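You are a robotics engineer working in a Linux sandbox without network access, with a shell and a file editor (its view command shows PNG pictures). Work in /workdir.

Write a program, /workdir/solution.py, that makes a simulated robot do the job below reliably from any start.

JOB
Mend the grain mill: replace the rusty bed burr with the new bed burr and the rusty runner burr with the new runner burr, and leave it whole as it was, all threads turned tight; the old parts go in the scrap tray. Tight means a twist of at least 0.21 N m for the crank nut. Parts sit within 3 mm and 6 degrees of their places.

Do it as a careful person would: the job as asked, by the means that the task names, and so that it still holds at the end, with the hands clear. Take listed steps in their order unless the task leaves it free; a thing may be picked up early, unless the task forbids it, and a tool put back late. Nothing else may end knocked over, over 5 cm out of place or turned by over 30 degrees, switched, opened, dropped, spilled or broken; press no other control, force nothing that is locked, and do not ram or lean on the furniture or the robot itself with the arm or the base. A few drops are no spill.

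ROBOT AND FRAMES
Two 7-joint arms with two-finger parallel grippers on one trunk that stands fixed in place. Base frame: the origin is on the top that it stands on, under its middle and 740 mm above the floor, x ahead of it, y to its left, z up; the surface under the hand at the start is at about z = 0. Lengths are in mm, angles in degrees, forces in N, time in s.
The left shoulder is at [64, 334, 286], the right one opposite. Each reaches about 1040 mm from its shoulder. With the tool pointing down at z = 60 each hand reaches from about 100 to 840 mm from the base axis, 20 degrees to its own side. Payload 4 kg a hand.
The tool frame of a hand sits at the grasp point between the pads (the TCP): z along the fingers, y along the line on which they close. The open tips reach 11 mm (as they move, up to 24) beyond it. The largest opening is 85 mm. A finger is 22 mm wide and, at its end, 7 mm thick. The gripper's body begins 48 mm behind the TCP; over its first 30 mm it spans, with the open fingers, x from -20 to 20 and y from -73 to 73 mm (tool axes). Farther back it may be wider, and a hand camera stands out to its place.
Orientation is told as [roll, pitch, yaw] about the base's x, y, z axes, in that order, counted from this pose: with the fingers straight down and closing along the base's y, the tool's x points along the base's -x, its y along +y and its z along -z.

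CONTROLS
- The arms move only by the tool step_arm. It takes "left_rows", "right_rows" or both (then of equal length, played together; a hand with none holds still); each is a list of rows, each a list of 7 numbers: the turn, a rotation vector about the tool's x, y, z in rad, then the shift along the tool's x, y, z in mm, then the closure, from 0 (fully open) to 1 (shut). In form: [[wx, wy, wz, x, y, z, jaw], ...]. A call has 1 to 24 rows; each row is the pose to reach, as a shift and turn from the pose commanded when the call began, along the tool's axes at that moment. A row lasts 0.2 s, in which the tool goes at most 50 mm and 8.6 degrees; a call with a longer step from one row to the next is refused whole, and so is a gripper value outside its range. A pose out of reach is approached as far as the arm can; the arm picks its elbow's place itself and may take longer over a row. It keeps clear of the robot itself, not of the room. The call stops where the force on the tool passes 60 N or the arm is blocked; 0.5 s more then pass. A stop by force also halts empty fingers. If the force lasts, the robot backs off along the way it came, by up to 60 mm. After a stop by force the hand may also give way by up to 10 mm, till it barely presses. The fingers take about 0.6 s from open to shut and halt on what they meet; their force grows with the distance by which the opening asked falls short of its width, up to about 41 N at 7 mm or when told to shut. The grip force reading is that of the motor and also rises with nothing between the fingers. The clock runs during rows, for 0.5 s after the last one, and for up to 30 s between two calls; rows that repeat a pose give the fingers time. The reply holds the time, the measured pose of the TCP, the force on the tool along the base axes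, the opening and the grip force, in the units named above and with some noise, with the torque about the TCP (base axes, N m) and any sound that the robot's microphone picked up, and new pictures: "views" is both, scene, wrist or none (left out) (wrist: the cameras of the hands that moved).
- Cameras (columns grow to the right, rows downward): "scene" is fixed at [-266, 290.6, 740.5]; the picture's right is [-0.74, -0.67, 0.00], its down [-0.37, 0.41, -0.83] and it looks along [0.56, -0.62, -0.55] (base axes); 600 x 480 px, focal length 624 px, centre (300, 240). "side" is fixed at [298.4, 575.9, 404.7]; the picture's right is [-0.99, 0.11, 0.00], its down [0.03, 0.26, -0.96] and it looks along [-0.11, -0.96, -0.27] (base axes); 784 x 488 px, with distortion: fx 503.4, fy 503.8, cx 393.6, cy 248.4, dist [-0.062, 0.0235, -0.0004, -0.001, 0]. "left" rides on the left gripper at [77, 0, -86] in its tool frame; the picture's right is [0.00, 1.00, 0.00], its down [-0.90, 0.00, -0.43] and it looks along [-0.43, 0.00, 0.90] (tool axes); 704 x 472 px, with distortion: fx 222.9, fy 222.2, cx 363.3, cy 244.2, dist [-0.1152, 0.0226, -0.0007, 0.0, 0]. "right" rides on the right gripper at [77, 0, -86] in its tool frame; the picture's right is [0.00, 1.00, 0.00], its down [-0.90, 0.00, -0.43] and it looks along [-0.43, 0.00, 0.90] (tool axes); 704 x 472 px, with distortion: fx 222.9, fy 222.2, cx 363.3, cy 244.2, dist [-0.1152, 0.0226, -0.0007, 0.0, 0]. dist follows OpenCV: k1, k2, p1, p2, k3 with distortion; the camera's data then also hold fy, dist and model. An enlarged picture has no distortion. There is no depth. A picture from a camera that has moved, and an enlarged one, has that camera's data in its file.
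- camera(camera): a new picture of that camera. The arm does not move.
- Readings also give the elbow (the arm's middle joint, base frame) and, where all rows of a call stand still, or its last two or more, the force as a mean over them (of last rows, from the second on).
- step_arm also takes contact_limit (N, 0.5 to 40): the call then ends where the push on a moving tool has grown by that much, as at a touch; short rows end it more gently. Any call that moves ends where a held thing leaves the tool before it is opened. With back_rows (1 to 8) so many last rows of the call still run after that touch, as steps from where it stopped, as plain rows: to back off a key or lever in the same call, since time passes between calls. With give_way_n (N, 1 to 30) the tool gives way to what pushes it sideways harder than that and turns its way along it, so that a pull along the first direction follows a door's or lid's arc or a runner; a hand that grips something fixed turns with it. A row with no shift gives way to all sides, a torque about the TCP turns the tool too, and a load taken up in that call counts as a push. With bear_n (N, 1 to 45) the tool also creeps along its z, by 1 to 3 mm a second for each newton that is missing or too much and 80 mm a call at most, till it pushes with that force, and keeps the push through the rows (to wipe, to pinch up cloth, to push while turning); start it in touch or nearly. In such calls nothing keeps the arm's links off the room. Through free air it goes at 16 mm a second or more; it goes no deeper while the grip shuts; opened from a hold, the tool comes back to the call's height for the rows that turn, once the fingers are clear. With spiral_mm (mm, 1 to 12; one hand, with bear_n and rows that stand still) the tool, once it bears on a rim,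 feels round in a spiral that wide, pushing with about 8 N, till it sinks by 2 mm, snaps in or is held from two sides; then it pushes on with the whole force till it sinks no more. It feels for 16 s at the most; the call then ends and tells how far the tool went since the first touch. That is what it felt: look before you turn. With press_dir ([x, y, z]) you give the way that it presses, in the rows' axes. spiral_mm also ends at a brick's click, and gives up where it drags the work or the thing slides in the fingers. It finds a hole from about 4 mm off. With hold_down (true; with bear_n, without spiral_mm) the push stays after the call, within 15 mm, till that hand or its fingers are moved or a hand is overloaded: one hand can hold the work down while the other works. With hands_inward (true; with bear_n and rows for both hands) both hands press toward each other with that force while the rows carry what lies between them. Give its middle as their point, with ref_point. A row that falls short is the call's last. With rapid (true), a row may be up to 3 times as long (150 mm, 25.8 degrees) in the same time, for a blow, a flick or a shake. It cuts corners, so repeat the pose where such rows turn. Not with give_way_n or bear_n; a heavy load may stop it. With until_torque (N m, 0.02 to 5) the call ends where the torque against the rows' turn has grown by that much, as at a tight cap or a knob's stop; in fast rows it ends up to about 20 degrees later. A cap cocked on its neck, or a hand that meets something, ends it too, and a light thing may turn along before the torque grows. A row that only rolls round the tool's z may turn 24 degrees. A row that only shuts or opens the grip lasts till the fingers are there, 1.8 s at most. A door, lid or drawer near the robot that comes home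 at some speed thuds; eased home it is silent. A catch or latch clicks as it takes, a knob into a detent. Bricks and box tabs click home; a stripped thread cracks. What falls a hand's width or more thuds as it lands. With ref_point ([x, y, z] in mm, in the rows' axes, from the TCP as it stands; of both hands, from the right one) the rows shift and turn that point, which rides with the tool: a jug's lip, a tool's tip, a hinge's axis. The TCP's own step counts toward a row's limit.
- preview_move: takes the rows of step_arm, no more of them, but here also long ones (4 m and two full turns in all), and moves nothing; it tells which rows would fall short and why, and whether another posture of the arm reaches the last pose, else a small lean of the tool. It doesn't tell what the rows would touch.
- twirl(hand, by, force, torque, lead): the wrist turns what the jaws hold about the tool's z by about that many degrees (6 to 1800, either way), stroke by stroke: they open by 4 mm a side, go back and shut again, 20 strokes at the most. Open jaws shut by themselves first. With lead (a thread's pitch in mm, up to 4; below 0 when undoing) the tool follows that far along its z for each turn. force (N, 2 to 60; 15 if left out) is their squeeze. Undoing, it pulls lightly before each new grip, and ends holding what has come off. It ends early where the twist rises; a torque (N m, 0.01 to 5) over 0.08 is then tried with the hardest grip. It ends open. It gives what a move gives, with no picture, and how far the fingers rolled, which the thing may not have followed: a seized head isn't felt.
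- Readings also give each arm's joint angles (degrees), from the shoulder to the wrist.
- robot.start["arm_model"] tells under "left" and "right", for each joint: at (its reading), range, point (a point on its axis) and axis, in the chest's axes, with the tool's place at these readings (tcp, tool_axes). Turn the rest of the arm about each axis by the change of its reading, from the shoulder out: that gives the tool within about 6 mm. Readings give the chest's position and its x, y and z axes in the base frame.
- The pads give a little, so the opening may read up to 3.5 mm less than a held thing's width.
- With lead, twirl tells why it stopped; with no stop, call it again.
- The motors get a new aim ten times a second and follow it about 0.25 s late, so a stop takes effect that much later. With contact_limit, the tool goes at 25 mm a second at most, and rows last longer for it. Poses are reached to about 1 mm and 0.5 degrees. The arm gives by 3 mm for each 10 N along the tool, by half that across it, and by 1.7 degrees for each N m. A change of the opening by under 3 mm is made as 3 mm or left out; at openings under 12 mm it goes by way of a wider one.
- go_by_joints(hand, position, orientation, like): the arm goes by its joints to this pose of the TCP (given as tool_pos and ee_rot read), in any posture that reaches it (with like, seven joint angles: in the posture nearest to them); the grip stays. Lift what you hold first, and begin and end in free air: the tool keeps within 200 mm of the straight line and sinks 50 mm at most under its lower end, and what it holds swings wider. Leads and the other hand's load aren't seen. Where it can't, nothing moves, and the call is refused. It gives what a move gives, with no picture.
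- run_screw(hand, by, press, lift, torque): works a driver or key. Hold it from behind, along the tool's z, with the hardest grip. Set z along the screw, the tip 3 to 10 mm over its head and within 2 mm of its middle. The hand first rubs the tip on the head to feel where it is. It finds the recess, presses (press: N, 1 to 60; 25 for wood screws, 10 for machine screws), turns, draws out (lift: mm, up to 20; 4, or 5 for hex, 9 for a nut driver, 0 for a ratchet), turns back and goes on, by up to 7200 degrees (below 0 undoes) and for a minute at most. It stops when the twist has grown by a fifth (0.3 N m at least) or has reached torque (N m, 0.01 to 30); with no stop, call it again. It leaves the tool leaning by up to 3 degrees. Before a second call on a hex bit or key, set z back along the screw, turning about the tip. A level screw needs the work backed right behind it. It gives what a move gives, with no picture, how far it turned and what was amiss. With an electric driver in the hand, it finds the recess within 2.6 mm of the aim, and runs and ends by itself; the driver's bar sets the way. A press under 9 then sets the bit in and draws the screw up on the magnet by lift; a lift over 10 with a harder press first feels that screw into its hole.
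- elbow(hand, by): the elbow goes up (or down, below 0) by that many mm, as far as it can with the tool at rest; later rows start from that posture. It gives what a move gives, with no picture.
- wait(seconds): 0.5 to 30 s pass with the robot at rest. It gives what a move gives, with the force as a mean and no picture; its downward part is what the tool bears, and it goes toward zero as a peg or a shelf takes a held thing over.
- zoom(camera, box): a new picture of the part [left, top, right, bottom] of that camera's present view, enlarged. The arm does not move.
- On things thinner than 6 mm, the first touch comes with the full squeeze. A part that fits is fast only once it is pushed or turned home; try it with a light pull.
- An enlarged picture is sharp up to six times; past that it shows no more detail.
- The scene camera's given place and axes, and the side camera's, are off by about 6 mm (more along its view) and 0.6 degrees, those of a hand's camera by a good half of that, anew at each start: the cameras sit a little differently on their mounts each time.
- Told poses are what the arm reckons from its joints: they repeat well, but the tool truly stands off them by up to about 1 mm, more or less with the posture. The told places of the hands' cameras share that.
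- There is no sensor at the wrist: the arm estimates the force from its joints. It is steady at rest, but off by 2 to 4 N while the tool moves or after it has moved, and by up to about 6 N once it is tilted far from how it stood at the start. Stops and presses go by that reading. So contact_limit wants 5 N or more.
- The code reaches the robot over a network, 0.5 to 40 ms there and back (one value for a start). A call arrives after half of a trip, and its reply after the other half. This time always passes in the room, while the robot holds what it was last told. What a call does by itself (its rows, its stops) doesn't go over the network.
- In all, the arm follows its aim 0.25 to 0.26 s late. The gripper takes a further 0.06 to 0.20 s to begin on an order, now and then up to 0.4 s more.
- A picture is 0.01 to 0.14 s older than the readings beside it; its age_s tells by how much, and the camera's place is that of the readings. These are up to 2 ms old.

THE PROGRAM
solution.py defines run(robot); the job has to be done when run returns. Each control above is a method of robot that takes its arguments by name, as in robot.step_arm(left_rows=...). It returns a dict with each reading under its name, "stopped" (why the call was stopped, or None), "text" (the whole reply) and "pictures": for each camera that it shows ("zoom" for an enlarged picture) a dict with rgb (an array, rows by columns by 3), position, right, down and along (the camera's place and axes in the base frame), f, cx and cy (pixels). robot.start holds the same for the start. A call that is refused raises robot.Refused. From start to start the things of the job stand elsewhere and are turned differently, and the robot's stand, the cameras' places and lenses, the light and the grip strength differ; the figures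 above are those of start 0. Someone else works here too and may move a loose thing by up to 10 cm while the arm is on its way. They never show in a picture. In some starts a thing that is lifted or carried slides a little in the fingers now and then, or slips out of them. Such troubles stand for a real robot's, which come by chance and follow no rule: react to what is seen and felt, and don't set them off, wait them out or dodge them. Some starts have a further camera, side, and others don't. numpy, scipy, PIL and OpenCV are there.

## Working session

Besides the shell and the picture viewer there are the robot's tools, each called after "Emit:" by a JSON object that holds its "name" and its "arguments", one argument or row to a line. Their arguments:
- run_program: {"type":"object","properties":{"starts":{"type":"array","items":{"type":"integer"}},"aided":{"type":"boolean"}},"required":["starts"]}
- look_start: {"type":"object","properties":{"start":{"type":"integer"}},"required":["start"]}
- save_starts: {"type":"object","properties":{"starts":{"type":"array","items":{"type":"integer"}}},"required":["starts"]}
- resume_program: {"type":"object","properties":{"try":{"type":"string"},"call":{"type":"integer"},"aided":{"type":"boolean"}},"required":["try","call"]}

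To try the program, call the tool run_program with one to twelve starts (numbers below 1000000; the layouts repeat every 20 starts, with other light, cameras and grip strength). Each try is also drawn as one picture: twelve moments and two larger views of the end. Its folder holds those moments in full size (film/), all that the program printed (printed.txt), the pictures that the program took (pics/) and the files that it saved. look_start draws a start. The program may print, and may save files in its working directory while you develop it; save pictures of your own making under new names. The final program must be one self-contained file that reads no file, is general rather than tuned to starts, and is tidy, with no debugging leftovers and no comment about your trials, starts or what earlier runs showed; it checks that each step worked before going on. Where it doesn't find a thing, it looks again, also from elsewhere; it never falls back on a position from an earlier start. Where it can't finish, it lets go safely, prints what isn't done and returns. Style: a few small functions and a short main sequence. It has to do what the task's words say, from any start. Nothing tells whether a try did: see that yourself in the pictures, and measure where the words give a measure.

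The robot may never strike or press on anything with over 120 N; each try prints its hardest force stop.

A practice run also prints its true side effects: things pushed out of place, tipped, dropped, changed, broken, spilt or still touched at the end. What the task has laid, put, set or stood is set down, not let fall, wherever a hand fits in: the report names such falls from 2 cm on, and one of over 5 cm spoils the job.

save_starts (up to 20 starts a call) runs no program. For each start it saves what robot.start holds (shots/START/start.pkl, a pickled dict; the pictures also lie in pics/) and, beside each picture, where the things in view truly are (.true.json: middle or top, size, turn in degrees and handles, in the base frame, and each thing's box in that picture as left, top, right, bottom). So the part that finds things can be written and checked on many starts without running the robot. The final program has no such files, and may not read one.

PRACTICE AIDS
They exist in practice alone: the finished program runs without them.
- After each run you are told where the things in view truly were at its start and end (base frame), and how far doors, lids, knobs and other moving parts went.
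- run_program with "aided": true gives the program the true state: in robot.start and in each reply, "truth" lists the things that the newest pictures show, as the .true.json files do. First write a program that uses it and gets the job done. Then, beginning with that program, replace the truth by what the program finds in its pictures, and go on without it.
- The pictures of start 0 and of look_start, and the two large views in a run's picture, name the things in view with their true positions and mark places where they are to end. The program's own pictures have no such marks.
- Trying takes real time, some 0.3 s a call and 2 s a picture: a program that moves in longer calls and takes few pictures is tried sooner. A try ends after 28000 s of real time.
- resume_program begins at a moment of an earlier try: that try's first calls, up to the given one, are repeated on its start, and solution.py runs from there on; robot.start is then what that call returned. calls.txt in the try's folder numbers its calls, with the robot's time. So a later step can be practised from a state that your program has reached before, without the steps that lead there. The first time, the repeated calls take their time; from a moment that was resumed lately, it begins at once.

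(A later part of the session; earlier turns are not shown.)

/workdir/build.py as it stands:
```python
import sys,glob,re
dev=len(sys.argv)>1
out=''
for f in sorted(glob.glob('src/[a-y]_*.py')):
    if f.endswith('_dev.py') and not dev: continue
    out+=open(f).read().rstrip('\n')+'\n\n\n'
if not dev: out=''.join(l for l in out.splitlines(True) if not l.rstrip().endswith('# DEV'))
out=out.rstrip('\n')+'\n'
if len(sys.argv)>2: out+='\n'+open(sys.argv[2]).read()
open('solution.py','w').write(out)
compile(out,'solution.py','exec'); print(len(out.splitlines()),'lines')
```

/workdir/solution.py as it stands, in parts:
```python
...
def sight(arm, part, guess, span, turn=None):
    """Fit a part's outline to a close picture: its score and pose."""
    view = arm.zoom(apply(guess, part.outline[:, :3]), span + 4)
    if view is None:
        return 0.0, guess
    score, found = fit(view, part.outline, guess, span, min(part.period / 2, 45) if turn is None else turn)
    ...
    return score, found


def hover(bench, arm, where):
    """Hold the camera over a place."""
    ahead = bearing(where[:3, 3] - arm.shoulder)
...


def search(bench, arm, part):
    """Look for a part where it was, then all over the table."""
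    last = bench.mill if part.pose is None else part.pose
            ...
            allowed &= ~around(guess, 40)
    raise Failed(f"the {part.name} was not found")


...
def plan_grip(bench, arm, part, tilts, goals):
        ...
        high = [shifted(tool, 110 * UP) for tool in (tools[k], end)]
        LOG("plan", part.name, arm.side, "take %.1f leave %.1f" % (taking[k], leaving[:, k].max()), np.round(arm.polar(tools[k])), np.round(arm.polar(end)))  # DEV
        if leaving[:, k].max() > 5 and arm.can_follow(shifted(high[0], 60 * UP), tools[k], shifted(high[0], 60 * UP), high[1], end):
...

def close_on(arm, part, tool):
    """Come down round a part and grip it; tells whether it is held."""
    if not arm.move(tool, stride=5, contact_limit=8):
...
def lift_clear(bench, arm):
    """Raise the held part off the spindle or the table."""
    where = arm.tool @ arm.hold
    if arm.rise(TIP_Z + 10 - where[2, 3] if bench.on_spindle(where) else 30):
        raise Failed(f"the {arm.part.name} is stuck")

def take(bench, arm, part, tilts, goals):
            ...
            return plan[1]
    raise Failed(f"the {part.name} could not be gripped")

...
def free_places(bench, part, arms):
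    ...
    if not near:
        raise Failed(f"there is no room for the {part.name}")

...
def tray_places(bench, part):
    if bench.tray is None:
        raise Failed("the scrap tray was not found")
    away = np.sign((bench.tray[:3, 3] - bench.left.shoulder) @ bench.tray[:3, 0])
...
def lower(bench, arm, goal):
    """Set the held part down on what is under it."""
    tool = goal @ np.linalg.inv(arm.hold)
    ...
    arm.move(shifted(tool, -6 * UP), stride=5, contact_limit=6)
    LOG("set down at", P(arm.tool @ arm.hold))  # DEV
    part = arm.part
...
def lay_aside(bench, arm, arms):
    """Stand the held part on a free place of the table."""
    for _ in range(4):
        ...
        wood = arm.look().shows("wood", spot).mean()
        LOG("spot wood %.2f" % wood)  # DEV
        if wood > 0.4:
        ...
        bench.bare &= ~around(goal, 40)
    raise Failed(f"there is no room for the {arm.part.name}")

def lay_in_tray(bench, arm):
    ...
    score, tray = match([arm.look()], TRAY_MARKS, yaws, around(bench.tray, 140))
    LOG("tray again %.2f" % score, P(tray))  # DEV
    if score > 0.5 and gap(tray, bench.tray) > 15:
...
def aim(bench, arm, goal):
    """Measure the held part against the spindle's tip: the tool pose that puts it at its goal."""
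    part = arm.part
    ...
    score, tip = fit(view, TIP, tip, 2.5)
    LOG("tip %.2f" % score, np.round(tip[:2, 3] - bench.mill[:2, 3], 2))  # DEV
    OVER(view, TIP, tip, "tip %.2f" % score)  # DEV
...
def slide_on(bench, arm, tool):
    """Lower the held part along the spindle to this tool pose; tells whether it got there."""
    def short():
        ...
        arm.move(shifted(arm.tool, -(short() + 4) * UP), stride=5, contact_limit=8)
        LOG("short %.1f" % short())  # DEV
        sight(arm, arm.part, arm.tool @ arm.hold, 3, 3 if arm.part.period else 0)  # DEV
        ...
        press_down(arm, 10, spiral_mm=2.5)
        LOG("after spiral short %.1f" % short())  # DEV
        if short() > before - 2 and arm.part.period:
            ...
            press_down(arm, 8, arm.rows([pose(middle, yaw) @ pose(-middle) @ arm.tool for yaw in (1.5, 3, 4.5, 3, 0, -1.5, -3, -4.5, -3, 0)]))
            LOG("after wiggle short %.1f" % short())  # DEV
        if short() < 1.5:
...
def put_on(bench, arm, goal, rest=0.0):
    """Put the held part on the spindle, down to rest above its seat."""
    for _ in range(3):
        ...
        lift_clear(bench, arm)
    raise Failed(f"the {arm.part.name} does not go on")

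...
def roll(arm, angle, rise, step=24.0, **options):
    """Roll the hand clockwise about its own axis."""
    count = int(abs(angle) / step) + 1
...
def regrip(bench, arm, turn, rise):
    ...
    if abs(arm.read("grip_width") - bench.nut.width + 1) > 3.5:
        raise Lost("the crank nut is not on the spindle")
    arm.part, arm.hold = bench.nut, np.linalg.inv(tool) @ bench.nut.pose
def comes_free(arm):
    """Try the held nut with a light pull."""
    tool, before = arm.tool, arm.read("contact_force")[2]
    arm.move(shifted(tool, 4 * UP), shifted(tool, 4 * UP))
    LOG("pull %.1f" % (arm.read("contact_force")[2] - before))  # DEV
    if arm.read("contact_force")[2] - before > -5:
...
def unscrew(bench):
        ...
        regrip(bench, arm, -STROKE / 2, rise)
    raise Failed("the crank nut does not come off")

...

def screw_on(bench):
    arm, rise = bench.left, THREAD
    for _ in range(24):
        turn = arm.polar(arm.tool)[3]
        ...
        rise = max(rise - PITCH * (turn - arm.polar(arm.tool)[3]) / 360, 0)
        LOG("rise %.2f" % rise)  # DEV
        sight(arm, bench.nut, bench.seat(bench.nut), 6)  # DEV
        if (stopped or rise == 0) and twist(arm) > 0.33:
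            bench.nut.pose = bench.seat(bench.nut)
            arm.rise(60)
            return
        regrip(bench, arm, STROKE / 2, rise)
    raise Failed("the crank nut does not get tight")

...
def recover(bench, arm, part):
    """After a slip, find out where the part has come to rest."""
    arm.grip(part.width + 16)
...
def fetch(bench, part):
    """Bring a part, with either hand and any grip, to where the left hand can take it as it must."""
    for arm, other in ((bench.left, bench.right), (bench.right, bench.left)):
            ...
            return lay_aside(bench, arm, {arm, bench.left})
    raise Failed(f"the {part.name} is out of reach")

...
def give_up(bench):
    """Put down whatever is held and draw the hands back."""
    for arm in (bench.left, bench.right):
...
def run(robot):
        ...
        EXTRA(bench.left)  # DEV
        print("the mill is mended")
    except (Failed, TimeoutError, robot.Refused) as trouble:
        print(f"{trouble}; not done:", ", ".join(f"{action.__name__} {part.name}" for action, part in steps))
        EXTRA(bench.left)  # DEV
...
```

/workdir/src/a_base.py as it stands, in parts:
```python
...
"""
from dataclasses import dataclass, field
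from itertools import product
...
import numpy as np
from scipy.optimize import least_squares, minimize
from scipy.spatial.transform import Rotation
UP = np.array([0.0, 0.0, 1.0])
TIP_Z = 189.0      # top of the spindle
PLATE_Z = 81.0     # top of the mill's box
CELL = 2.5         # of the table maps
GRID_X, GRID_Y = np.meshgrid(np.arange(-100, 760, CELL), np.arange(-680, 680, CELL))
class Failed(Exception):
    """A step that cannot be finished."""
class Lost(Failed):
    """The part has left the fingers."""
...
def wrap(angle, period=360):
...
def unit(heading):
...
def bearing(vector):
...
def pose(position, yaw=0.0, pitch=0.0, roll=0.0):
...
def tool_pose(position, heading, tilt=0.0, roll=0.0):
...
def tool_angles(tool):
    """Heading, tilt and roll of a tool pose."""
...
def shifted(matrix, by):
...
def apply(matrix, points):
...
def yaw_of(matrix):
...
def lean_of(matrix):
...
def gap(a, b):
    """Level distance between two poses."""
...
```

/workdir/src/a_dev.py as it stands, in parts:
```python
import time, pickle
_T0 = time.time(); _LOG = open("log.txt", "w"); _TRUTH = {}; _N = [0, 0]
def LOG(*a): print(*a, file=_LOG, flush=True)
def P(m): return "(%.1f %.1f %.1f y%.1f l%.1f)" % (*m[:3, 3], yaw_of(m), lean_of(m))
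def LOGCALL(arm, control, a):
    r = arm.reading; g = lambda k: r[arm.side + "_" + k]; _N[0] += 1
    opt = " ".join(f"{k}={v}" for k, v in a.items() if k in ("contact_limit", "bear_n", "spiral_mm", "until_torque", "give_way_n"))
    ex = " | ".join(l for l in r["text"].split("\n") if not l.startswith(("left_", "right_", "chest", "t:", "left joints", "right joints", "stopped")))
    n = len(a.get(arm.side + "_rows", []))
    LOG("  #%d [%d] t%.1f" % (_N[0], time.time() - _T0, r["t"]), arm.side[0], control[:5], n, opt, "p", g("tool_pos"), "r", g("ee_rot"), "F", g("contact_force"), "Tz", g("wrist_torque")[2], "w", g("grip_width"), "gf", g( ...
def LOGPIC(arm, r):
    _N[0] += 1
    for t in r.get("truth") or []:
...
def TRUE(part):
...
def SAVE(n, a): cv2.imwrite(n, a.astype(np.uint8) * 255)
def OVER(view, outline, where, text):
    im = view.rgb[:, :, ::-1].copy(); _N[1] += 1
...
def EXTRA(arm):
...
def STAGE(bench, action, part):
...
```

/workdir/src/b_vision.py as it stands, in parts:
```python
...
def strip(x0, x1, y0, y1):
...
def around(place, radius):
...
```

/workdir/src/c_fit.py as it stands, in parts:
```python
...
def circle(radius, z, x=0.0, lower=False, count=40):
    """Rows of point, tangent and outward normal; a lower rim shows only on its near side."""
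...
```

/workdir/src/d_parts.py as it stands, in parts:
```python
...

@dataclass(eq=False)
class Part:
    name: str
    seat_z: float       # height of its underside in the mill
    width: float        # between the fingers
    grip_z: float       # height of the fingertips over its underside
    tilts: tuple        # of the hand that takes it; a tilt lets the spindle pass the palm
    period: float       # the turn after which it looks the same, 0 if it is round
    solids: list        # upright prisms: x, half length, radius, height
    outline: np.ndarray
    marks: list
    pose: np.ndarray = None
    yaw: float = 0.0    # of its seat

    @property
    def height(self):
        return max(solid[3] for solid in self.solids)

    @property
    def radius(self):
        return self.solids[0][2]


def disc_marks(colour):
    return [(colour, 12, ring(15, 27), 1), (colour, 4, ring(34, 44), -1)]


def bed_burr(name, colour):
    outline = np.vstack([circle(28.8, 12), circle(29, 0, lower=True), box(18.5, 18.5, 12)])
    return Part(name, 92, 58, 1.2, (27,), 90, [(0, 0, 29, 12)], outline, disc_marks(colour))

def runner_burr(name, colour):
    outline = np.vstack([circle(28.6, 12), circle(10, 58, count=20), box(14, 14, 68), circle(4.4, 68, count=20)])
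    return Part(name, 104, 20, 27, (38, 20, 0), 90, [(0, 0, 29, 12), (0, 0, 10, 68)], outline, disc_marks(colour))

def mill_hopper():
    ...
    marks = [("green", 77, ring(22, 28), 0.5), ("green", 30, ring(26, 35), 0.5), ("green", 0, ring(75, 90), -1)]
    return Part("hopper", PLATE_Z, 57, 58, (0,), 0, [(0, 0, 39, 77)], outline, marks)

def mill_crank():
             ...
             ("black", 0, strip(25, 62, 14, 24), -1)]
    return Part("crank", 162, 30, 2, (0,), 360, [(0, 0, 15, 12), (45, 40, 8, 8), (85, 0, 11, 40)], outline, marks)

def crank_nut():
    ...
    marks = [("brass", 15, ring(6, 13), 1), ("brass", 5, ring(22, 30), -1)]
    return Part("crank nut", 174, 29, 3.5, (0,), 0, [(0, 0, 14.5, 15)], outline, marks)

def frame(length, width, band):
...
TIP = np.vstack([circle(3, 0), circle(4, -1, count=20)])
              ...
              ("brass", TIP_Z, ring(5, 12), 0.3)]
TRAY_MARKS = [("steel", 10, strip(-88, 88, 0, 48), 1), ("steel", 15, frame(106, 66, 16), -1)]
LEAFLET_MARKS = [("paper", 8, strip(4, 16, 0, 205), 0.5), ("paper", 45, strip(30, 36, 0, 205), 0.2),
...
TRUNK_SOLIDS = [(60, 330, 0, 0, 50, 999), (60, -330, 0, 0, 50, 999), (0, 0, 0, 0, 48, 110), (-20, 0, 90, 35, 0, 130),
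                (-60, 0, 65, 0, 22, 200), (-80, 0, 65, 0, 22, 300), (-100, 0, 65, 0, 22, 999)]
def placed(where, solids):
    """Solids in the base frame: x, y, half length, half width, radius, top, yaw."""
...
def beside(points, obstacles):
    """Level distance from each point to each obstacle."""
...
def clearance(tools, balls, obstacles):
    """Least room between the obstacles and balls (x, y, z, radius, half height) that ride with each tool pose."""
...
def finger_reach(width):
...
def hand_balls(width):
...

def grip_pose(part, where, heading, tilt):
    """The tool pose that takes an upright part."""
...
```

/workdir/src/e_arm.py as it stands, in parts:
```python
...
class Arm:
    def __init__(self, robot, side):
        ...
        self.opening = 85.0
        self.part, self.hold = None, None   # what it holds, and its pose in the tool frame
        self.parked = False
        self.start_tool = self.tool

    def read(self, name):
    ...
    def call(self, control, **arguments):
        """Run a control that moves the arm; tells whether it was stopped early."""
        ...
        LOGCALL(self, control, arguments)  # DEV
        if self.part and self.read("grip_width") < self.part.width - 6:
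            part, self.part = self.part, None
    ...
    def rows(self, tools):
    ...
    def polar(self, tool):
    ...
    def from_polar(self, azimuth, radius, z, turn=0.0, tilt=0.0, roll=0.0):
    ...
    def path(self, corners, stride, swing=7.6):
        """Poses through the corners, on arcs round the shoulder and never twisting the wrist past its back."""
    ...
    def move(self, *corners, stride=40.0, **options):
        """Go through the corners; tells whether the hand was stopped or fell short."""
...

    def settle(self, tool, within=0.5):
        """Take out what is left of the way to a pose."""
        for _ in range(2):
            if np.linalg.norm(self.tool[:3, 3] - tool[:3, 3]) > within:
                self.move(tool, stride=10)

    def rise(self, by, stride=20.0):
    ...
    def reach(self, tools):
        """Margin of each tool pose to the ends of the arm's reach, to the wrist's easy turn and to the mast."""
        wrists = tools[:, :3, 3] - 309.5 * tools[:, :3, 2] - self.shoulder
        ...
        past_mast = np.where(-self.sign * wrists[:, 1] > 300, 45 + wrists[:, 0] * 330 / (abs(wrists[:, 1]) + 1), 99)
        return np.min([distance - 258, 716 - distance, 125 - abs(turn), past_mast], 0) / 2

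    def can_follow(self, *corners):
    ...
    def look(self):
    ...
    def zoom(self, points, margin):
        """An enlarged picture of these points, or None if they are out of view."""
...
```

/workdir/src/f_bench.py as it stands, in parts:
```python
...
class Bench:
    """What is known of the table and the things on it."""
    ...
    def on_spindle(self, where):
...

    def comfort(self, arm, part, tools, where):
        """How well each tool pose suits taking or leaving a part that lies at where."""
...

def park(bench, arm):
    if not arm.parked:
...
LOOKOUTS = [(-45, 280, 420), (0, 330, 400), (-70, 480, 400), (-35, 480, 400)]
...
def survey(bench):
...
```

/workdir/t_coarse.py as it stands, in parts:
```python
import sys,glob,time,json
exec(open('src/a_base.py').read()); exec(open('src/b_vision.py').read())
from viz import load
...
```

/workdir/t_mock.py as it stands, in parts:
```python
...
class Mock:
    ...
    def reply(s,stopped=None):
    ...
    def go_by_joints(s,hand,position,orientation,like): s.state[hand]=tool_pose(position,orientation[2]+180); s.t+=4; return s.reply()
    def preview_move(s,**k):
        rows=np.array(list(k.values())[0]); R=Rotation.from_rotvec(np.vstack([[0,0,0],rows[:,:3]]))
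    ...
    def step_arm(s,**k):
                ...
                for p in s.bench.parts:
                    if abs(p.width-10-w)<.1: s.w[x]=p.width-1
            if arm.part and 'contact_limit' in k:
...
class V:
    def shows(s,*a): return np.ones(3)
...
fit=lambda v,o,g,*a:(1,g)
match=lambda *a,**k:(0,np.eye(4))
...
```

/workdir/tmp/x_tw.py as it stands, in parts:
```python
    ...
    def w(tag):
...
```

```bash
cd /workdir; grep -i -c "crack\|sound\|heard" runs/011_start10/log.txt runs/008_*/log.txt; grep -o -h "| [a-z ]*sound[^|]*" runs/0*/log.txt | sort | uniq -c | head; cp -r src tmp/src_v1
python3 - <<'E'
import re
p='src/d_parts.py'; s=open(p).read()
s=s.replace('''@dataclass(eq=False)
class Part:
    name: str
    seat_z: float       # height of its underside in the mill
    width: float        # between the fingers
    grip_z: float       # height of the fingertips over its underside
    tilts: tuple        # of the hand that takes it; a tilt lets the spindle pass the palm
    period: float       # the turn after which it looks the same, 0 if it is round
    solids: list        # upright prisms: x, half length, radius, height
''','''@dataclass(eq=False)
class Handle:
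    """An upright cylinder of a part that the fingers can take."""
    width: float
    tip_z: float        # height of the fingertips over its foot
    foot: np.ndarray = field(default_factory=lambda: np.eye(4))
    headings: tuple = tuple(range(0, 360, 10))

    def grips(self, tilts):
        """Tool poses on it, in the part's frame."""
        found, tip = [], finger_reach(self.width)
        for tilt, heading in product(tilts, self.headings):
            tool = tool_pose([0, 0, 0], heading, tilt)
            on_axis = apply(tool, np.array([-tilt / 9, 0, tip - max(abs(tilt) - 27, 0) / 9]))
            lowest = apply(tool, np.array([[-11, 0, tip], [11, 0, tip]]))[:, 2].min()
            found.append(self.foot @ shifted(tool, [-on_axis[0], -on_axis[1], self.tip_z - lowest]))
        return np.array(found)


@dataclass(eq=False)
class Part:
    name: str
    seat_z: float       # height of its underside in the mill
    handles: list       # the first is the one to mount it by
    tilts: tuple        # of the hand that mounts it; a tilt lets the spindle pass the palm
    period: float       # the turn after which it looks the same, 0 if it is round
    solids: list        # upright prisms: x, half length, radius, height
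''')
s=s.replace('Part(name, 92, 58, 1.2, (27,), 90,','Part(name, 92, [Handle(58, 1.2)], (27,), 90,')
s=s.replace('Part(name, 104, 20, 27, (38, 20, 0), 90,','Part(name, 104, [Handle(20, 27)], (38, 20, 0), 90,')
s=s.replace('Part("hopper", PLATE_Z, 57, 58, (0,), 0,','Part("hopper", PLATE_Z, [Handle(57, 58)], (0,), 0,')
s=s.replace('''    return Part("crank", 162, 30, 2, (0,), 360,''','''    handles = [Handle(30, 2, headings=(-10, 0, 10)), Handle(30, 2, headings=(165, 180, 195)),
               Handle(22, 14, pose([85, 0, 0]))]
    return Part("crank", 162, handles, (0,), 360,''')
s=s.replace('Part("crank nut", 174, 29, 3.5, (0,), 0,','Part("crank nut", 174, [Handle(29, 3.5)], (0,), 0,')
s=s.replace('''TRAY_MARKS = [("steel", 10, strip(-88, 88, 0, 48), 1), ("steel", 15, frame(106, 66, 16), -1)]''',
'''TRAY_MARKS = [("steel", 10, strip(-88, 88, 0, 48), 0.7), ("steel", 15, frame(106, 66, 16), -0.7),
              ("wood", 10, strip(-88, 88, 0, 48), -0.3), ("wood", 15, frame(106, 66, 16), 0.3)]''')
s=s[:s.index('def grip_pose(')].rstrip('\n')+'\n'
open(p,'w').write(s)

p='src/e_arm.py'; s=open(p).read()
s=s.replace('''        self.part, self.hold = None, None   # what it holds, and its pose in the tool frame
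''','''        self.part, self.hold = None, None   # what it holds, and its pose in the tool frame
        self.width = 0.0                    # of that part between the fingers
''')
s=s.replace('self.read("grip_width") < self.part.width - 6','self.read("grip_width") < self.width - 6')
s=s.replace('''    def settle(self, tool, within=0.5):
        """Take out what is left of the way to a pose."""
        for _ in range(2):
            if np.linalg.norm(self.tool[:3, 3] - tool[:3, 3]) > within:
                self.move(tool, stride=10)
''','''    def settle(self, tool):
        """Take out what is left of the way to a pose."""
        if np.linalg.norm(self.tool[:3, 3] - tool[:3, 3]) > 1.3:
            self.move(tool, stride=10)
''')
s=s.replace('''        return np.min([distance - 258, 716 - distance, 125 - abs(turn), past_mast], 0) / 2
''','''        level = np.minimum(400 * (0.42 - abs(tools[:, 2, 1])), 600 * (-0.12 - tools[:, 2, 2]))
        return np.min([distance - 258, 716 - distance, 125 - abs(turn), past_mast, level], 0) / 2
''')
s=s.replace('''"""Margin of each tool pose to the ends of the arm's reach, to the wrist's easy turn and to the mast."""''','''"""Margin of each tool pose to the ends of the arm's reach, to its easy turns and to the mast."""''')
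open(p,'w').write(s)

p='src/f_bench.py'; s=open(p).read()
a=s.index('    def comfort('); b=s.index('def park(')
s=s[:a]+'''    def comfort(self, arm, part, width, tools, where):
        """How well each tool pose suits taking or leaving a part that lies at where."""
        balls = hand_balls(width + 16)
        room = clearance(tools, balls, self.obstacles(part, not self.on_spindle(where)))
        lowest = (tools[:, 2, :3] @ balls[:, :3].T - balls[:, 3]).min(1) + tools[:, 2, 3]
        margin = np.min([arm.reach(tools), arm.reach(pose(110 * UP) @ tools), room, 25 + 25 * lowest], 0)
        return np.minimum(margin, 25) + 0.05 * np.minimum(room, 60) + 0.03 * arm.reach(tools)


def routes(bench, arm, target):
    """Ways to a pose, up, across and down, each with its room for the hand and what it holds; best first."""
    balls, start = hand_balls(arm.width if arm.part else arm.opening), arm.tool
    if arm.part:
        tipped = max(lean_of(end @ arm.hold) for end in (start, target)) > 20
        balls = np.vstack([balls, [(*apply(arm.hold, np.array([x, 0, z])), a + radius, radius * tipped)
                                   for x, a, radius, height in arm.part.solids for z in (0, height)]])
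    obstacles, found = bench.obstacles(arm.part), []
    if gap(start, target) > 80 or start[:3, 2] @ target[:3, 2] < 0.9:
        obstacles.append((0, 0, 999, 999, 0, 70, 0))    # keep above low things that were not noticed
    detour = [arm.from_polar(-50 * arm.sign, 450, 340, *arm.polar(end)[3:]) for end in (start, target)]
    for via, lifts in product(([], detour), sorted(product((0, 20, 50, 90, 140, 200, 270), repeat=2), key=sum)):
        first, last = (shifted(end, lift * UP) for end, lift in zip((start, target), lifts))
        poses = np.array(arm.path([first, first, *via, last], 20.0))
        room = min(clearance(poses, balls, obstacles).min(), 4 * arm.reach(poses).min() + 8, 20)
        found.append((room - sum(lifts) / 100 - len(via), room, [first] * (lifts[0] > 0) + via + [last] * (lifts[1] > 0)))
        if room == 20:
            break
    return [route[1:] for route in sorted(found, key=lambda route: -route[0])]


def travel(bench, arm, target):
    for room, corners in routes(bench, arm, target)[:25:4]:
        if room == 20 or arm.can_follow(*corners, target):
            break
    else:
        raise Failed(f"the {arm.side} arm finds no way")
    LOG("travel room %.0f via" % room, [round(c[2, 3]) for c in corners])  # DEV
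    arm.parked = False
    if arm.move(*corners, target, stride=30.0 if arm.part else 40.0):
        raise Failed(f"the {arm.side} arm was held up on its way")
    if abs(arm.read("joint angles")[2]) > 45:
        arm.call("elbow", hand=arm.side, by=250)


'''+s[b:]
open(p,'w').write(s)
E
cat > src/g_handle.py <<'E'
# ---------------------------------------------------------------- finding and taking a part

GOOD_FIT = 0.3


def sight(arm, part, guess, span, turn=None):
    """Fit a part's outline to a close picture: its score and pose."""
    view = arm.zoom(apply(guess, part.outline[:, :3]), span + 4)
    if view is None:
        return 0.0, guess
    score, found = fit(view, part.outline, guess, span, min(part.period / 2, 45 if turn is None else turn))
    LOG("sight", part.name, "%.2f" % score, P(found), TRUE(part))  # DEV
    OVER(view, part.outline, found, part.name + " %.2f" % score, guess, arm)  # DEV
    return score, found


def hover(bench, arm, where):
    """Hold the camera over a place."""
    ahead = bearing(where[:3, 3] - arm.shoulder)
    tools = np.array([tool_pose(where[:3, 3] * [1, 1, 0] - back * unit(ahead + turn) + z * UP, ahead + turn, tilt)
                      for z in (250, 320, 400) for back, tilt in ((40, 0), (120, 20), (-60, 0), (220, 35))
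                      for turn in (0, -45, 45, -90, 90)])
    room = np.minimum(clearance(tools, hand_balls(85), bench.obstacles()), arm.reach(tools))
    travel(bench, arm, tools[np.minimum(room, 20).argmax()])


def search(bench, arm, part):
    """Look for a part where it was, then all over the table."""
    last = bench.mill if part.pose is None else part.pose
    for lookout in (None, last, *[arm.from_polar(arm.sign * a, r, z) for a, r, z in LOOKOUTS]):
        if lookout is not None:
            hover(bench, arm, lookout)
        view, allowed = arm.look(), ~around(bench.mill, 70)
        for other in bench.parts:
            if other is not part and other.pose is not None:
                allowed &= ~around(other.pose, 20)
        for _ in range(2):
            score, guess = match([view], part.marks, range(0, 360, 10) if part is bench.crank else (yaw_of(last),), allowed)
            LOG("search", part.name, "%.2f" % score, P(guess))  # DEV
            if score < 0.5:
                break
            score, found = sight(arm, part, guess, 12)
            if score > GOOD_FIT:
                part.pose = found
                return
            allowed &= ~around(guess, 40)
    raise Failed(f"the {part.name} was not found")


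def plan_grip(bench, arm, part, handle, tilts, goals):
    """The best grip by which a part can be taken and left at one of the goals, or None."""
    grips = handle.grips(tilts)
    taking = bench.comfort(arm, part, handle.width, part.pose @ grips, part.pose)
    grips, taking = grips[taking > 5], taking[taking > 5]
    if not len(grips) or not len(goals):
        return None
    leaving = np.array([bench.comfort(arm, part, handle.width, goal @ grips, goal) for goal in goals])
    best = leaving.max(0)
    for k in [k for k in np.argsort(-np.minimum(taking, best) - 0.2 * (taking + best)) if best[k] > 5][:10]:
        tool, end = part.pose @ grips[k], goals[leaving[:, k].argmax()] @ grips[k]
        LOG("plan", part.name, arm.side, "take %.1f leave %.1f" % (taking[k], best[k]), np.round(arm.polar(tool)), np.round(arm.polar(end)))  # DEV
        if arm.can_follow(shifted(tool, 170 * UP), tool, shifted(tool, 170 * UP), shifted(end, 110 * UP), end):
            return grips[k]
    return None


def clasp(arm, part, width):
    """Shut the fingers on a part; tells whether it is held."""
    arm.grip(width - 10)
    if abs(arm.read("grip_width") - width + 1) > 3.5:
        return False
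    arm.part, arm.width, arm.hold = part, width, np.linalg.inv(arm.tool) @ part.pose
    return True


def close_on(arm, part, width, grip):
    """Come down round a part and grip it; tells whether it is held."""
    tool = part.pose @ grip
    if not arm.move(tool, stride=5, contact_limit=8):
        arm.settle(tool)
        if clasp(arm, part, width):
            arm.hold[1, 3] = np.linalg.inv(grip)[1, 3]
            return True
        arm.grip(width + 16)
    arm.rise(part.height + 20)
    return False


def lift_clear(bench, arm):
    """Raise the held part off the spindle or the table."""
    where = arm.tool @ arm.hold
    rise = (TIP_Z + 10 if bench.on_spindle(where) else 30) - where[2, 3]
    if rise > 3 and arm.rise(rise):
        raise Failed(f"the {arm.part.name} is stuck")


def take(bench, arm, part, handle, tilts, goals):
    """Pick a part up so that it can be left at one of goals(); tells whether the arm can."""
    for _ in range(6):
        if part.pose is None:
            search(bench, arm, part)
        grip = plan_grip(bench, arm, part, handle, tilts, goals())
        if grip is None:
            return False
        known, seated = part.pose, bench.on_spindle(part.pose)
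        above = pose((max(TIP_Z + 20 - known[2, 3] - handle.tip_z, 30) if seated else 80) * UP)
        arm.opening = handle.width + 16
        travel(bench, arm, above @ known @ grip)
        score, found = sight(arm, part, known, *((3, 8) if seated else (12,)))
        if score > GOOD_FIT:
            part.pose = shifted(found, known[:3, 3] - found[:3, 3]) if seated else found
        elif not seated:
            search(bench, arm, part)
            continue
        if gap(known, part.pose) < 8 and abs(wrap(yaw_of(known) - yaw_of(part.pose))) < 10:
            arm.move(above @ part.pose @ grip)
            if close_on(arm, part, handle.width, grip):
                lift_clear(bench, arm)
                return True
    raise Failed(f"the {part.name} could not be gripped")


def let_go(arm, rise):
    part, arm.part = arm.part, None
    part.pose = arm.tool @ arm.hold
    arm.grip(arm.width + 16)
    arm.rise(rise)


# ---------------------------------------------------------------- laying a part down

def free_places(bench, part, arms):
    """Poses for a part on a bare spot near the mill, where these arms can well take it again."""
    room = (cv2.distanceTransform(bench.bare.astype(np.uint8), cv2.DIST_L2, 5) * CELL)[::12, ::12].ravel()
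    spots = np.dstack([GRID_X, GRID_Y, 0 * GRID_X])[::12, ::12].reshape(-1, 3)
    room = np.minimum(room, beside(spots, bench.obstacles(part)).min(1))
    room = np.minimum(room, beside(spots, placed(np.eye(4), TRUNK_SOLIDS)).min(1) - 60)
    middle, size = (41, 56) if part is bench.crank else (0, part.radius)
    worth = np.minimum(room - size, 45) / 2 - np.linalg.norm(spots - bench.mill[:3, 3], axis=1) / 20
    near = [k for k in np.argsort(-worth) if room[k] > size + 10][:60]
    if not near:
        raise Failed(f"there is no room for the {part.name}")
    handle = part.handles[0]
    grips = {arm: replace(handle, headings=range(0, 360, 20)).grips([min(part.tilts) * (arm is bench.left)]) for arm in arms}

    def ease(arm, where):
        return np.sort(bench.comfort(arm, part, handle.width, where @ grips[arm], where))[-6:].mean()
    spot = spots[max(near, key=lambda k: worth[k] + min(ease(arm, pose(spots[k])) for arm in arms))]
    goals = [pose(spot - middle * unit(yaw), yaw) for yaw in range(0, 360, 20)]
    again = np.array([bench.comfort(bench.left, part, handle.width, goal @ handle.grips(part.tilts[-1:]), goal).max() for goal in goals])
    return [goal for goal, score in zip(goals, again) if score > again.max() - 10]


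def tray_places(bench, part):
    """Poses in the tray: its far end for the tall runner, any free spot for the bed."""
    if bench.tray is None:
        raise Failed("the scrap tray was not found")
    away = np.sign((bench.tray[:3, 3] - bench.left.shoulder) @ bench.tray[:3, 0])
    along = (32, 55) if part is bench.old_runner else (-55, -40, -20, 40, 55)
    spots = apply(bench.tray, np.array([[away * u, v, 4] for u in along for v in (0, -16, 16)]))
    spots = spots[beside(spots, bench.obstacles(part)).min(1) > part.radius + 9]
    return [pose(spot, yaw) for spot in spots for yaw in range(0, 360, 30)]


def best_goal(bench, arm, goals):
    """The goal at which the arm can best leave what it holds."""
    grip = np.linalg.inv(arm.hold)
    scores = np.array([bench.comfort(arm, arm.part, arm.width, (goal @ grip)[None], goal)[0] for goal in goals])
    for k in np.argsort(-scores)[:12]:
        if scores[k] > 22 or scores[k] > 2 and arm.can_follow(shifted(goals[k] @ grip, 130 * UP), goals[k] @ grip):
            return goals[k]
    raise Failed(f"the {arm.part.name} cannot be brought to its place")


def stand_off(bench, arm, goal, z):
    """Hold the part at a height, just short of its goal where there is room, so that the camera sees both."""
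    tool = shifted(goal, (z - goal[2, 3]) * UP) @ np.linalg.inv(arm.hold)
    tools = np.array([shifted(tool, -(arm.part.radius + 14) * k * unit(tool_angles(tool)[0])) for k in (1, 0.7, 0.4, 0)])
    room = np.minimum(clearance(tools, hand_balls(arm.width), bench.obstacles(arm.part)), 4 * arm.reach(tools))
    travel(bench, arm, tools[np.minimum(room, 20).argmax()])


def lower(bench, arm, goal):
    """Set the held part down on what is under it."""
    part, tool = arm.part, goal @ np.linalg.inv(arm.hold)
    travel(bench, arm, shifted(tool, 30 * UP))
    sight(arm, part, arm.tool @ arm.hold, 4, 4)  # DEV
    arm.move(shifted(tool, -6 * UP), stride=5, contact_limit=6)
    LOG("set down at", P(arm.tool @ arm.hold))  # DEV
    let_go(arm, 70)
    score, part.pose = sight(arm, part, goal, 10, 10)
    if score < GOOD_FIT:
        raise Lost(f"the {part.name} is not where it was put")


def lay_aside(bench, arm, arms):
    """Stand the held part on a free place of the table."""
    for _ in range(4):
        goal = best_goal(bench, arm, free_places(bench, arm.part, arms))
        stand_off(bench, arm, goal, 110)
        spot = apply(goal, circle(arm.part.radius * 0.7, 0)[None, :, :3])
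        wood = arm.look().shows("wood", spot).mean()
        LOG("spot wood %.2f" % wood)  # DEV
        if wood > 0.4:
            return lower(bench, arm, goal)
        bench.bare &= ~around(goal, 40)
    raise Failed(f"there is no room for the {arm.part.name}")


def lay_in_tray(bench, arm):
    stand_off(bench, arm, best_goal(bench, arm, tray_places(bench, arm.part)), 130)
    yaws = yaw_of(bench.tray) + np.arange(-30, 31, 5)
    score, tray = match([arm.look()], TRAY_MARKS, yaws, around(bench.tray, 140))
    LOG("tray again %.2f" % score, P(tray))  # DEV
    if score > 0.7 and gap(tray, bench.tray) > 30:
        bench.tray = tray
    lower(bench, arm, best_goal(bench, arm, tray_places(bench, arm.part)))


# ---------------------------------------------------------------- putting a part on the spindle

def seats(bench, part):
    """Where a part may go; the crank has to suit the runner's square as it stands."""
    if part is bench.crank:
        return [bench.seat(part) @ pose([0, 0, 0], wrap(yaw_of(bench.new_runner.pose) - part.yaw, 90))]
    step = 10 if part is bench.nut else part.period or 360
    return [bench.seat(part) @ pose([0, 0, 0], yaw) for yaw in range(0, 360, step)]


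def aim(bench, arm, goal):
    """Measure the held part against the spindle's tip: the tool pose that puts it at its goal."""
    part = arm.part
    stand_off(bench, arm, goal, TIP_Z + 10)
    score, found = sight(arm, part, arm.tool @ arm.hold, 6, 6)
    if score > GOOD_FIT:
        arm.hold = np.linalg.inv(arm.tool) @ found
    tip = pose(bench.mill[:3, 3] + TIP_Z * UP)
    view = arm.zoom(tip[None, :3, 3], 14)
    score, tip = fit(view, TIP, tip, 2.5)
    LOG("tip %.2f" % score, np.round(tip[:2, 3] - bench.mill[:2, 3], 2))  # DEV
    if score > 0.4:
        goal = shifted(goal, (tip[:3, 3] - goal[:3, 3]) * [1, 1, 0])
    return goal @ np.linalg.inv(arm.hold)


def press_down(arm, force, rows=None, **options):
    down = (-UP @ arm.tool[:3, :3]).tolist()
    arm.step(rows or arm.rows([arm.tool] * 5), bear_n=force, press_dir=down, **options)


def swung(arm, yaw):
    """The tool pose that turns the held part about its own axis."""
    middle = (arm.tool @ arm.hold)[:3, 3]
    return pose(middle, yaw) @ pose(-middle) @ arm.tool


def slide_on(bench, arm, tool):
    """Lower the held part along the spindle to this tool pose; tells whether it got there."""
    def short():
        return arm.tool[2, 3] - tool[2, 3]
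    above = shifted(tool, short() * UP)
    arm.move(above, stride=20)
    arm.settle(above)
    for _ in range(4):
        arm.move(shifted(arm.tool, -(short() + 4) * UP), stride=5, contact_limit=8)
        LOG("short %.1f" % short())  # DEV
        sight(arm, arm.part, arm.tool @ arm.hold, 3, 3)  # DEV
        if short() < 1.5:
            return True
        before = short()
        press_down(arm, 10, spiral_mm=2.5)
        LOG("after spiral short %.1f" % short())  # DEV
        if short() > before - 2 and arm.part.period:
            press_down(arm, 8, arm.rows([swung(arm, yaw) for yaw in (1.5, 3, 4.5, 3, 0, -1.5, -3, -4.5, -3, 0)]))
            LOG("after wiggle short %.1f" % short())  # DEV
        if short() < 1.5:
            return True
        if short() > before - 2:
            return False
    return False


def put_on(bench, arm, rest=0.0):
    """Put the held part on the spindle, down to rest above its seat."""
    for _ in range(3):
        goal = best_goal(bench, arm, seats(bench, arm.part))
        if slide_on(bench, arm, shifted(aim(bench, arm, goal), rest * UP)):
            return
        lift_clear(bench, arm)
    raise Failed(f"the {arm.part.name} does not go on")


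def square_up(arm):
    """Turn the seated part that is still held to how it was."""
    score, found = sight(arm, arm.part, arm.tool @ arm.hold, 3, 8)
    off = wrap(arm.part.yaw + 1 - yaw_of(found), arm.part.period)
    if score > GOOD_FIT and abs(off) > 1.5:
        arm.move(swung(arm, off), stride=5)
E
cat > src/h_job.py <<'E'
# ---------------------------------------------------------------- the crank nut

PITCH = 1.25
THREAD = 7.5        # how far the nut rises till it is off
STROKE = 200.0


def nut_rise(bench):
    return bench.nut.pose[2, 3] - bench.nut.seat_z


def nut_grip(bench, turn):
    """The grip on the nut with the hand turned from straight ahead."""
    heading = bearing(bench.mill[:3, 3] - bench.left.shoulder) + turn - yaw_of(bench.nut.pose)
    return replace(bench.nut.handles[0], headings=[heading]).grips([0])[0]


def roll(arm, angle, rise, **options):
    """Roll the hand clockwise about its own axis."""
    count = int(abs(angle) / 24) + 1
    jaw = 1 - arm.opening / 85
    return arm.step([[0, 0, np.radians(angle) * k / count, 0, 0, -rise * k / count, jaw] for k in range(1, count + 1)], **options)


def stroke(bench, angle, **options):
    """Take the nut anew and turn it along its thread, clockwise by angle; tells whether it was stopped."""
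    arm, nut, turn = bench.left, bench.nut, np.sign(angle) * STROKE / 2
    width, grip = nut.handles[0].width, nut_grip(bench, turn)
    if arm.part:
        arm.part = None
        arm.grip(width + 10)
        roll(arm, arm.polar(arm.tool)[3] - turn, (nut.pose @ grip)[2, 3] - arm.tool[2, 3])
        arm.settle(nut.pose @ grip)
        held = clasp(arm, nut, width)
    else:
        arm.opening = width + 16
        travel(bench, arm, shifted(nut.pose @ grip, 35 * UP))
        held = close_on(arm, nut, width, grip)
    if not held:
        raise Lost("the crank nut is not on the spindle")
    rise = nut_rise(bench)
    stopped = roll(arm, angle, max(-PITCH * angle / 360, -rise), **options)
    rise = np.clip(rise - PITCH * (turn - arm.polar(arm.tool)[3]) / 360, 0, THREAD)
    nut.pose = shifted(bench.seat(nut), rise * UP)
    LOG("rise %.2f" % rise)  # DEV
    return stopped


def comes_free(arm):
    """Try the held nut with a light pull."""
    tool, before = arm.tool, arm.read("contact_force")[2]
    arm.move(shifted(tool, 4 * UP), shifted(tool, 4 * UP))
    LOG("pull %.1f" % (arm.read("contact_force")[2] - before))  # DEV
    if arm.read("contact_force")[2] - before > -5:
        return True
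    arm.move(tool)
    return False


def unscrew(bench, nut):
    if not bench.on_spindle(nut.pose):
        return
    for _ in range(24):
        stroke(bench, -STROKE)
        if nut_rise(bench) > THREAD - 0.01 and comes_free(bench.left):
            bench.left.hold = np.linalg.inv(nut_grip(bench, STROKE / 2))
            return lift_clear(bench, bench.left)
    raise Failed("the crank nut does not come off")


def is_tight(bench):
    """Turn the held nut on till the fingers slide round it, then measure the twist that it bears."""
    arm = bench.left
    stroke(bench, 45)
    arm.part, arm.opening = None, 45.0
    arm.call("twirl", hand=arm.side, by=90, force=60, torque=0.27, lead=PITCH)
    arm.grip(45)
    LOG("twirl", arm.reading["stopped"], TWIRL)  # DEV
    return "torque asked" in arm.last_stop


def screw_on(bench):
    arm = bench.left
    for _ in range(24):
        near = nut_rise(bench) < 1.5
        stopped = stroke(bench, STROKE, **({"until_torque": 0.35} if near else {}))
        if (stopped or nut_rise(bench) == 0) and is_tight(bench):
            bench.nut.pose = bench.seat(bench.nut)
            arm.rise(60)
            return
    raise Failed("the crank nut does not get tight")


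# ---------------------------------------------------------------- the steps of the job

def recover(bench, part):
    """After a slip, find out where the part has come to rest."""
    arm = bench.left if bench.right.parked else bench.right
    arm.grip(arm.width + 16)
    part.pose = arm.tool
    EXTRAS(bench, arm, part)  # DEV
    last, part.pose = part.pose, bench.seat(part)
    hover(bench, arm, bench.mill)
    if sight(arm, part, part.pose, 3)[0] < 0.35:
        part.pose = pose(last[:3, 3] * [1, 1, 0])
        search(bench, arm, part)


def fetch(bench, part):
    """Bring a part, with either hand and any grip, to where the left hand can take it as it must."""
    for (arm, other), handle in product(((bench.left, bench.right), (bench.right, bench.left)), part.handles):
        park(bench, other)
        if take(bench, arm, part, handle, (0, 14, 27), lambda: free_places(bench, part, {arm, bench.left})):
            return lay_aside(bench, arm, {arm, bench.left})
    raise Failed(f"the {part.name} is out of reach")


def pick_up(bench, part, goals):
    """Get a part into the left hand so that it can be left at one of goals()."""
    for _ in range(4):
        park(bench, bench.right)
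        if bench.left.part is part or take(bench, bench.left, part, part.handles[0], part.tilts, goals):
            return
        fetch(bench, part)
    raise Failed(f"the {part.name} cannot be taken as it must")


def take_off(bench, part):
    if bench.left.part is part or bench.on_spindle(part.pose):
        pick_up(bench, part, lambda: free_places(bench, part, [bench.left]))
        lay_aside(bench, bench.left, [bench.left])


def scrap(bench, part):
    pick_up(bench, part, lambda: tray_places(bench, part))
    lay_in_tray(bench, bench.left)


def mount(bench, part):
    arm = bench.left
    pick_up(bench, part, lambda: seats(bench, part))
    put_on(bench, arm, THREAD if part is bench.nut else 0)
    if part is bench.nut:
        part.pose = shifted(bench.seat(part), THREAD * UP)
        return screw_on(bench)
    if part is bench.crank:
        square_up(arm)
    let_go(arm, TIP_Z + 20 - part.seat_z - part.handles[0].tip_z)
    seat = pose(bench.seat(part)[:3, 3], yaw_of(part.pose))
    score, found = sight(arm, part, seat, 3, 8)
    part.pose = pose(seat[:3, 3], yaw_of(found))
    if score < GOOD_FIT:
        raise Lost(f"the {part.name} is not on its seat")


def persist(bench, action, part):
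    """Do a step, starting it anew after a mishap."""
    for _ in range(6):
        try:
            return action(bench, part)
        except Lost as slip:
            print(slip)
            LOG("LOST", slip)  # DEV
            recover(bench, part)
    raise Failed(f"the {part.name} keeps getting lost")


def give_up(bench):
    """Put down whatever is held and draw the hands back."""
    for arm in (bench.left, bench.right):
        try:
            if arm.part and bench.on_spindle(arm.tool @ arm.hold) and (arm.tool @ arm.hold)[2, 3] < TIP_Z:
                let_go(arm, 100)
            elif arm.part:
                lay_aside(bench, arm, [arm])
        except (Failed, arm.robot.Refused) as trouble:
            print(trouble)


def run(robot):
    bench = Bench(Arm(robot, "left"), Arm(robot, "right"))
    steps = [(unscrew, bench.nut), (take_off, bench.nut), (take_off, bench.crank), (take_off, bench.hopper),
             (scrap, bench.old_runner), (scrap, bench.old_bed),
             (mount, bench.new_bed), (mount, bench.new_runner),
             (mount, bench.hopper), (mount, bench.crank), (mount, bench.nut)]
    try:
        survey(bench)
        while steps:
            STAGE(bench, *steps[0])  # DEV
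            persist(bench, *steps[0])
            steps.pop(0)
        hover(bench, bench.left, bench.mill)
        EXTRA(bench.left)  # DEV
        print("the mill is mended")
    except (Failed, TimeoutError, robot.Refused) as trouble:
        print(f"{trouble}; not done:", ", ".join(f"{action.__name__} {part.name}" for action, part in steps))
        EXTRA(bench.left)  # DEV
        give_up(bench)
    print("t", bench.left.reading["t"])  # DEV
E
python3 - <<'E'
p='src/h_job.py'; s=open(p).read()
s=s.replace('''    arm.call("twirl", hand=arm.side, by=90, force=60, torque=0.27, lead=PITCH)
    arm.grip(45)
    LOG("twirl", arm.reading["stopped"], TWIRL)  # DEV
    return "torque asked" in arm.last_stop
''','''    arm.call("twirl", hand=arm.side, by=90, force=60, torque=0.27, lead=PITCH)
    tight = "torque asked" in (arm.reading["stopped"] or "")
    arm.rise(40)
    return tight
''').replace('''            bench.nut.pose = bench.seat(bench.nut)
            arm.rise(60)
            return
''','''            bench.nut.pose = bench.seat(bench.nut)
            return
''').replace('''def screw_on(bench):
    arm = bench.left
''','''def screw_on(bench):
''')
open(p,'w').write(s)
p='src/a_base.py'; s=open(p).read()
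s=s.replace('import dataclass, field','import dataclass, field, replace').replace('least_squares, minimize','least_squares')
open(p,'w').write(s)
p='src/a_dev.py'; s=open(p).read()
s=s.replace('def OVER(view, outline, where, text):','''def OVER(view, outline, where, text, guess, arm):
    pickle.dump(dict(picture={k: v for k, v in view.picture.items() if k != "rgb"}, mount=arm.mount, guess=guess, found=where, text=text, tool=arm.tool, hold=arm.hold if arm.part else None, truth=_LAST[0]), open("s%03d.pkl" % _N[0], "wb"))''')
s=s.replace('_N = [0, 0]','_N = [0, 0]; _LAST = [None]').replace('''def LOGPIC(arm, r):
    _N[0] += 1''','''def LOGPIC(arm, r):
    _N[0] += 1; _LAST[0] = r.get("truth")''')
s+='''def EXTRAS(bench, arm, part):
    EXTRA(arm); name = {"hopper": "mill hopper", "crank": "mill crank"}.get(part.name, part.name)
    here, part.pose = part.pose, bench.seat(part)
    hover(bench, arm, here); EXTRA(arm)
    if name in _TRUTH:
        c = np.array(_TRUTH[name]["centre"], float); LOG("DROPPED", part.name, _TRUTH[name]); hover(bench, arm, pose(c))
        for d in (0, 70):
            if d: arm.move(shifted(arm.tool, d * arm.tool[:3, 1]))
            arm.look(); LOG("  wide #%d" % _N[0]); arm.zoom(c[None], 70); LOG("  zoom #%d" % _N[0])
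    part.pose = here
'''
open(p,'w').write(s)
p='src/f_bench.py'; s=open(p).read()
open(p,'w').write(s)
p='t_mock.py'; s=open(p).read()
s=s.replace("if abs(p.width-10-w)<.1: s.w[x]=p.width-1","for h in p.handles:\n                        if abs(h.width-10-w)<.1: s.w[x]=h.width-1")
s=s.replace("    def preview_move(s","    def twirl(s,**k): return s.reply('torque asked')\n    def preview_move(s")
open(p,'w').write(s)
E
python3 build.py dev; time python3 t_mock.py 0 6 8 2>&1 | tail -20
```

```text
runs/011_start10/log.txt:0
runs/008_start10/log.txt:0
runs/008_start12/log.txt:0
runs/008_start15/log.txt:0
runs/008_start7/log.txt:0
1233 lines
0 the mill is mended
t 400.9898532558715
    calls 196 reach 99 9s cl:29/28 hl:29/28 rr:29/27 rb:20/14 nb:7/19 nr:21/29 hl:28/29 cl:28/29 cn:29/29 travel 20.0
6 the mill is mended
t 427.7005848597068
    calls 207 reach 99 13s cl:29/28 hl:29/11 rr:28/27 rb:19/14 nb:10/22 nb:28/19 nr:28/28 hl:11/29 cl:28/29 cn:27/29 travel 12.0
8 the mill is mended
t 450.4646491180024
    calls 211 reach 99 15s cl:28/29 hl:28/29 rr:27/27 rb:19/14 nbR:27/12 nb:12/19 nr:26/28 hl:29/28 cl:29/28 cn:29/29 travel 20.0
real	0m43.500s
user	0m30.594s
sys	0m1.037s
```

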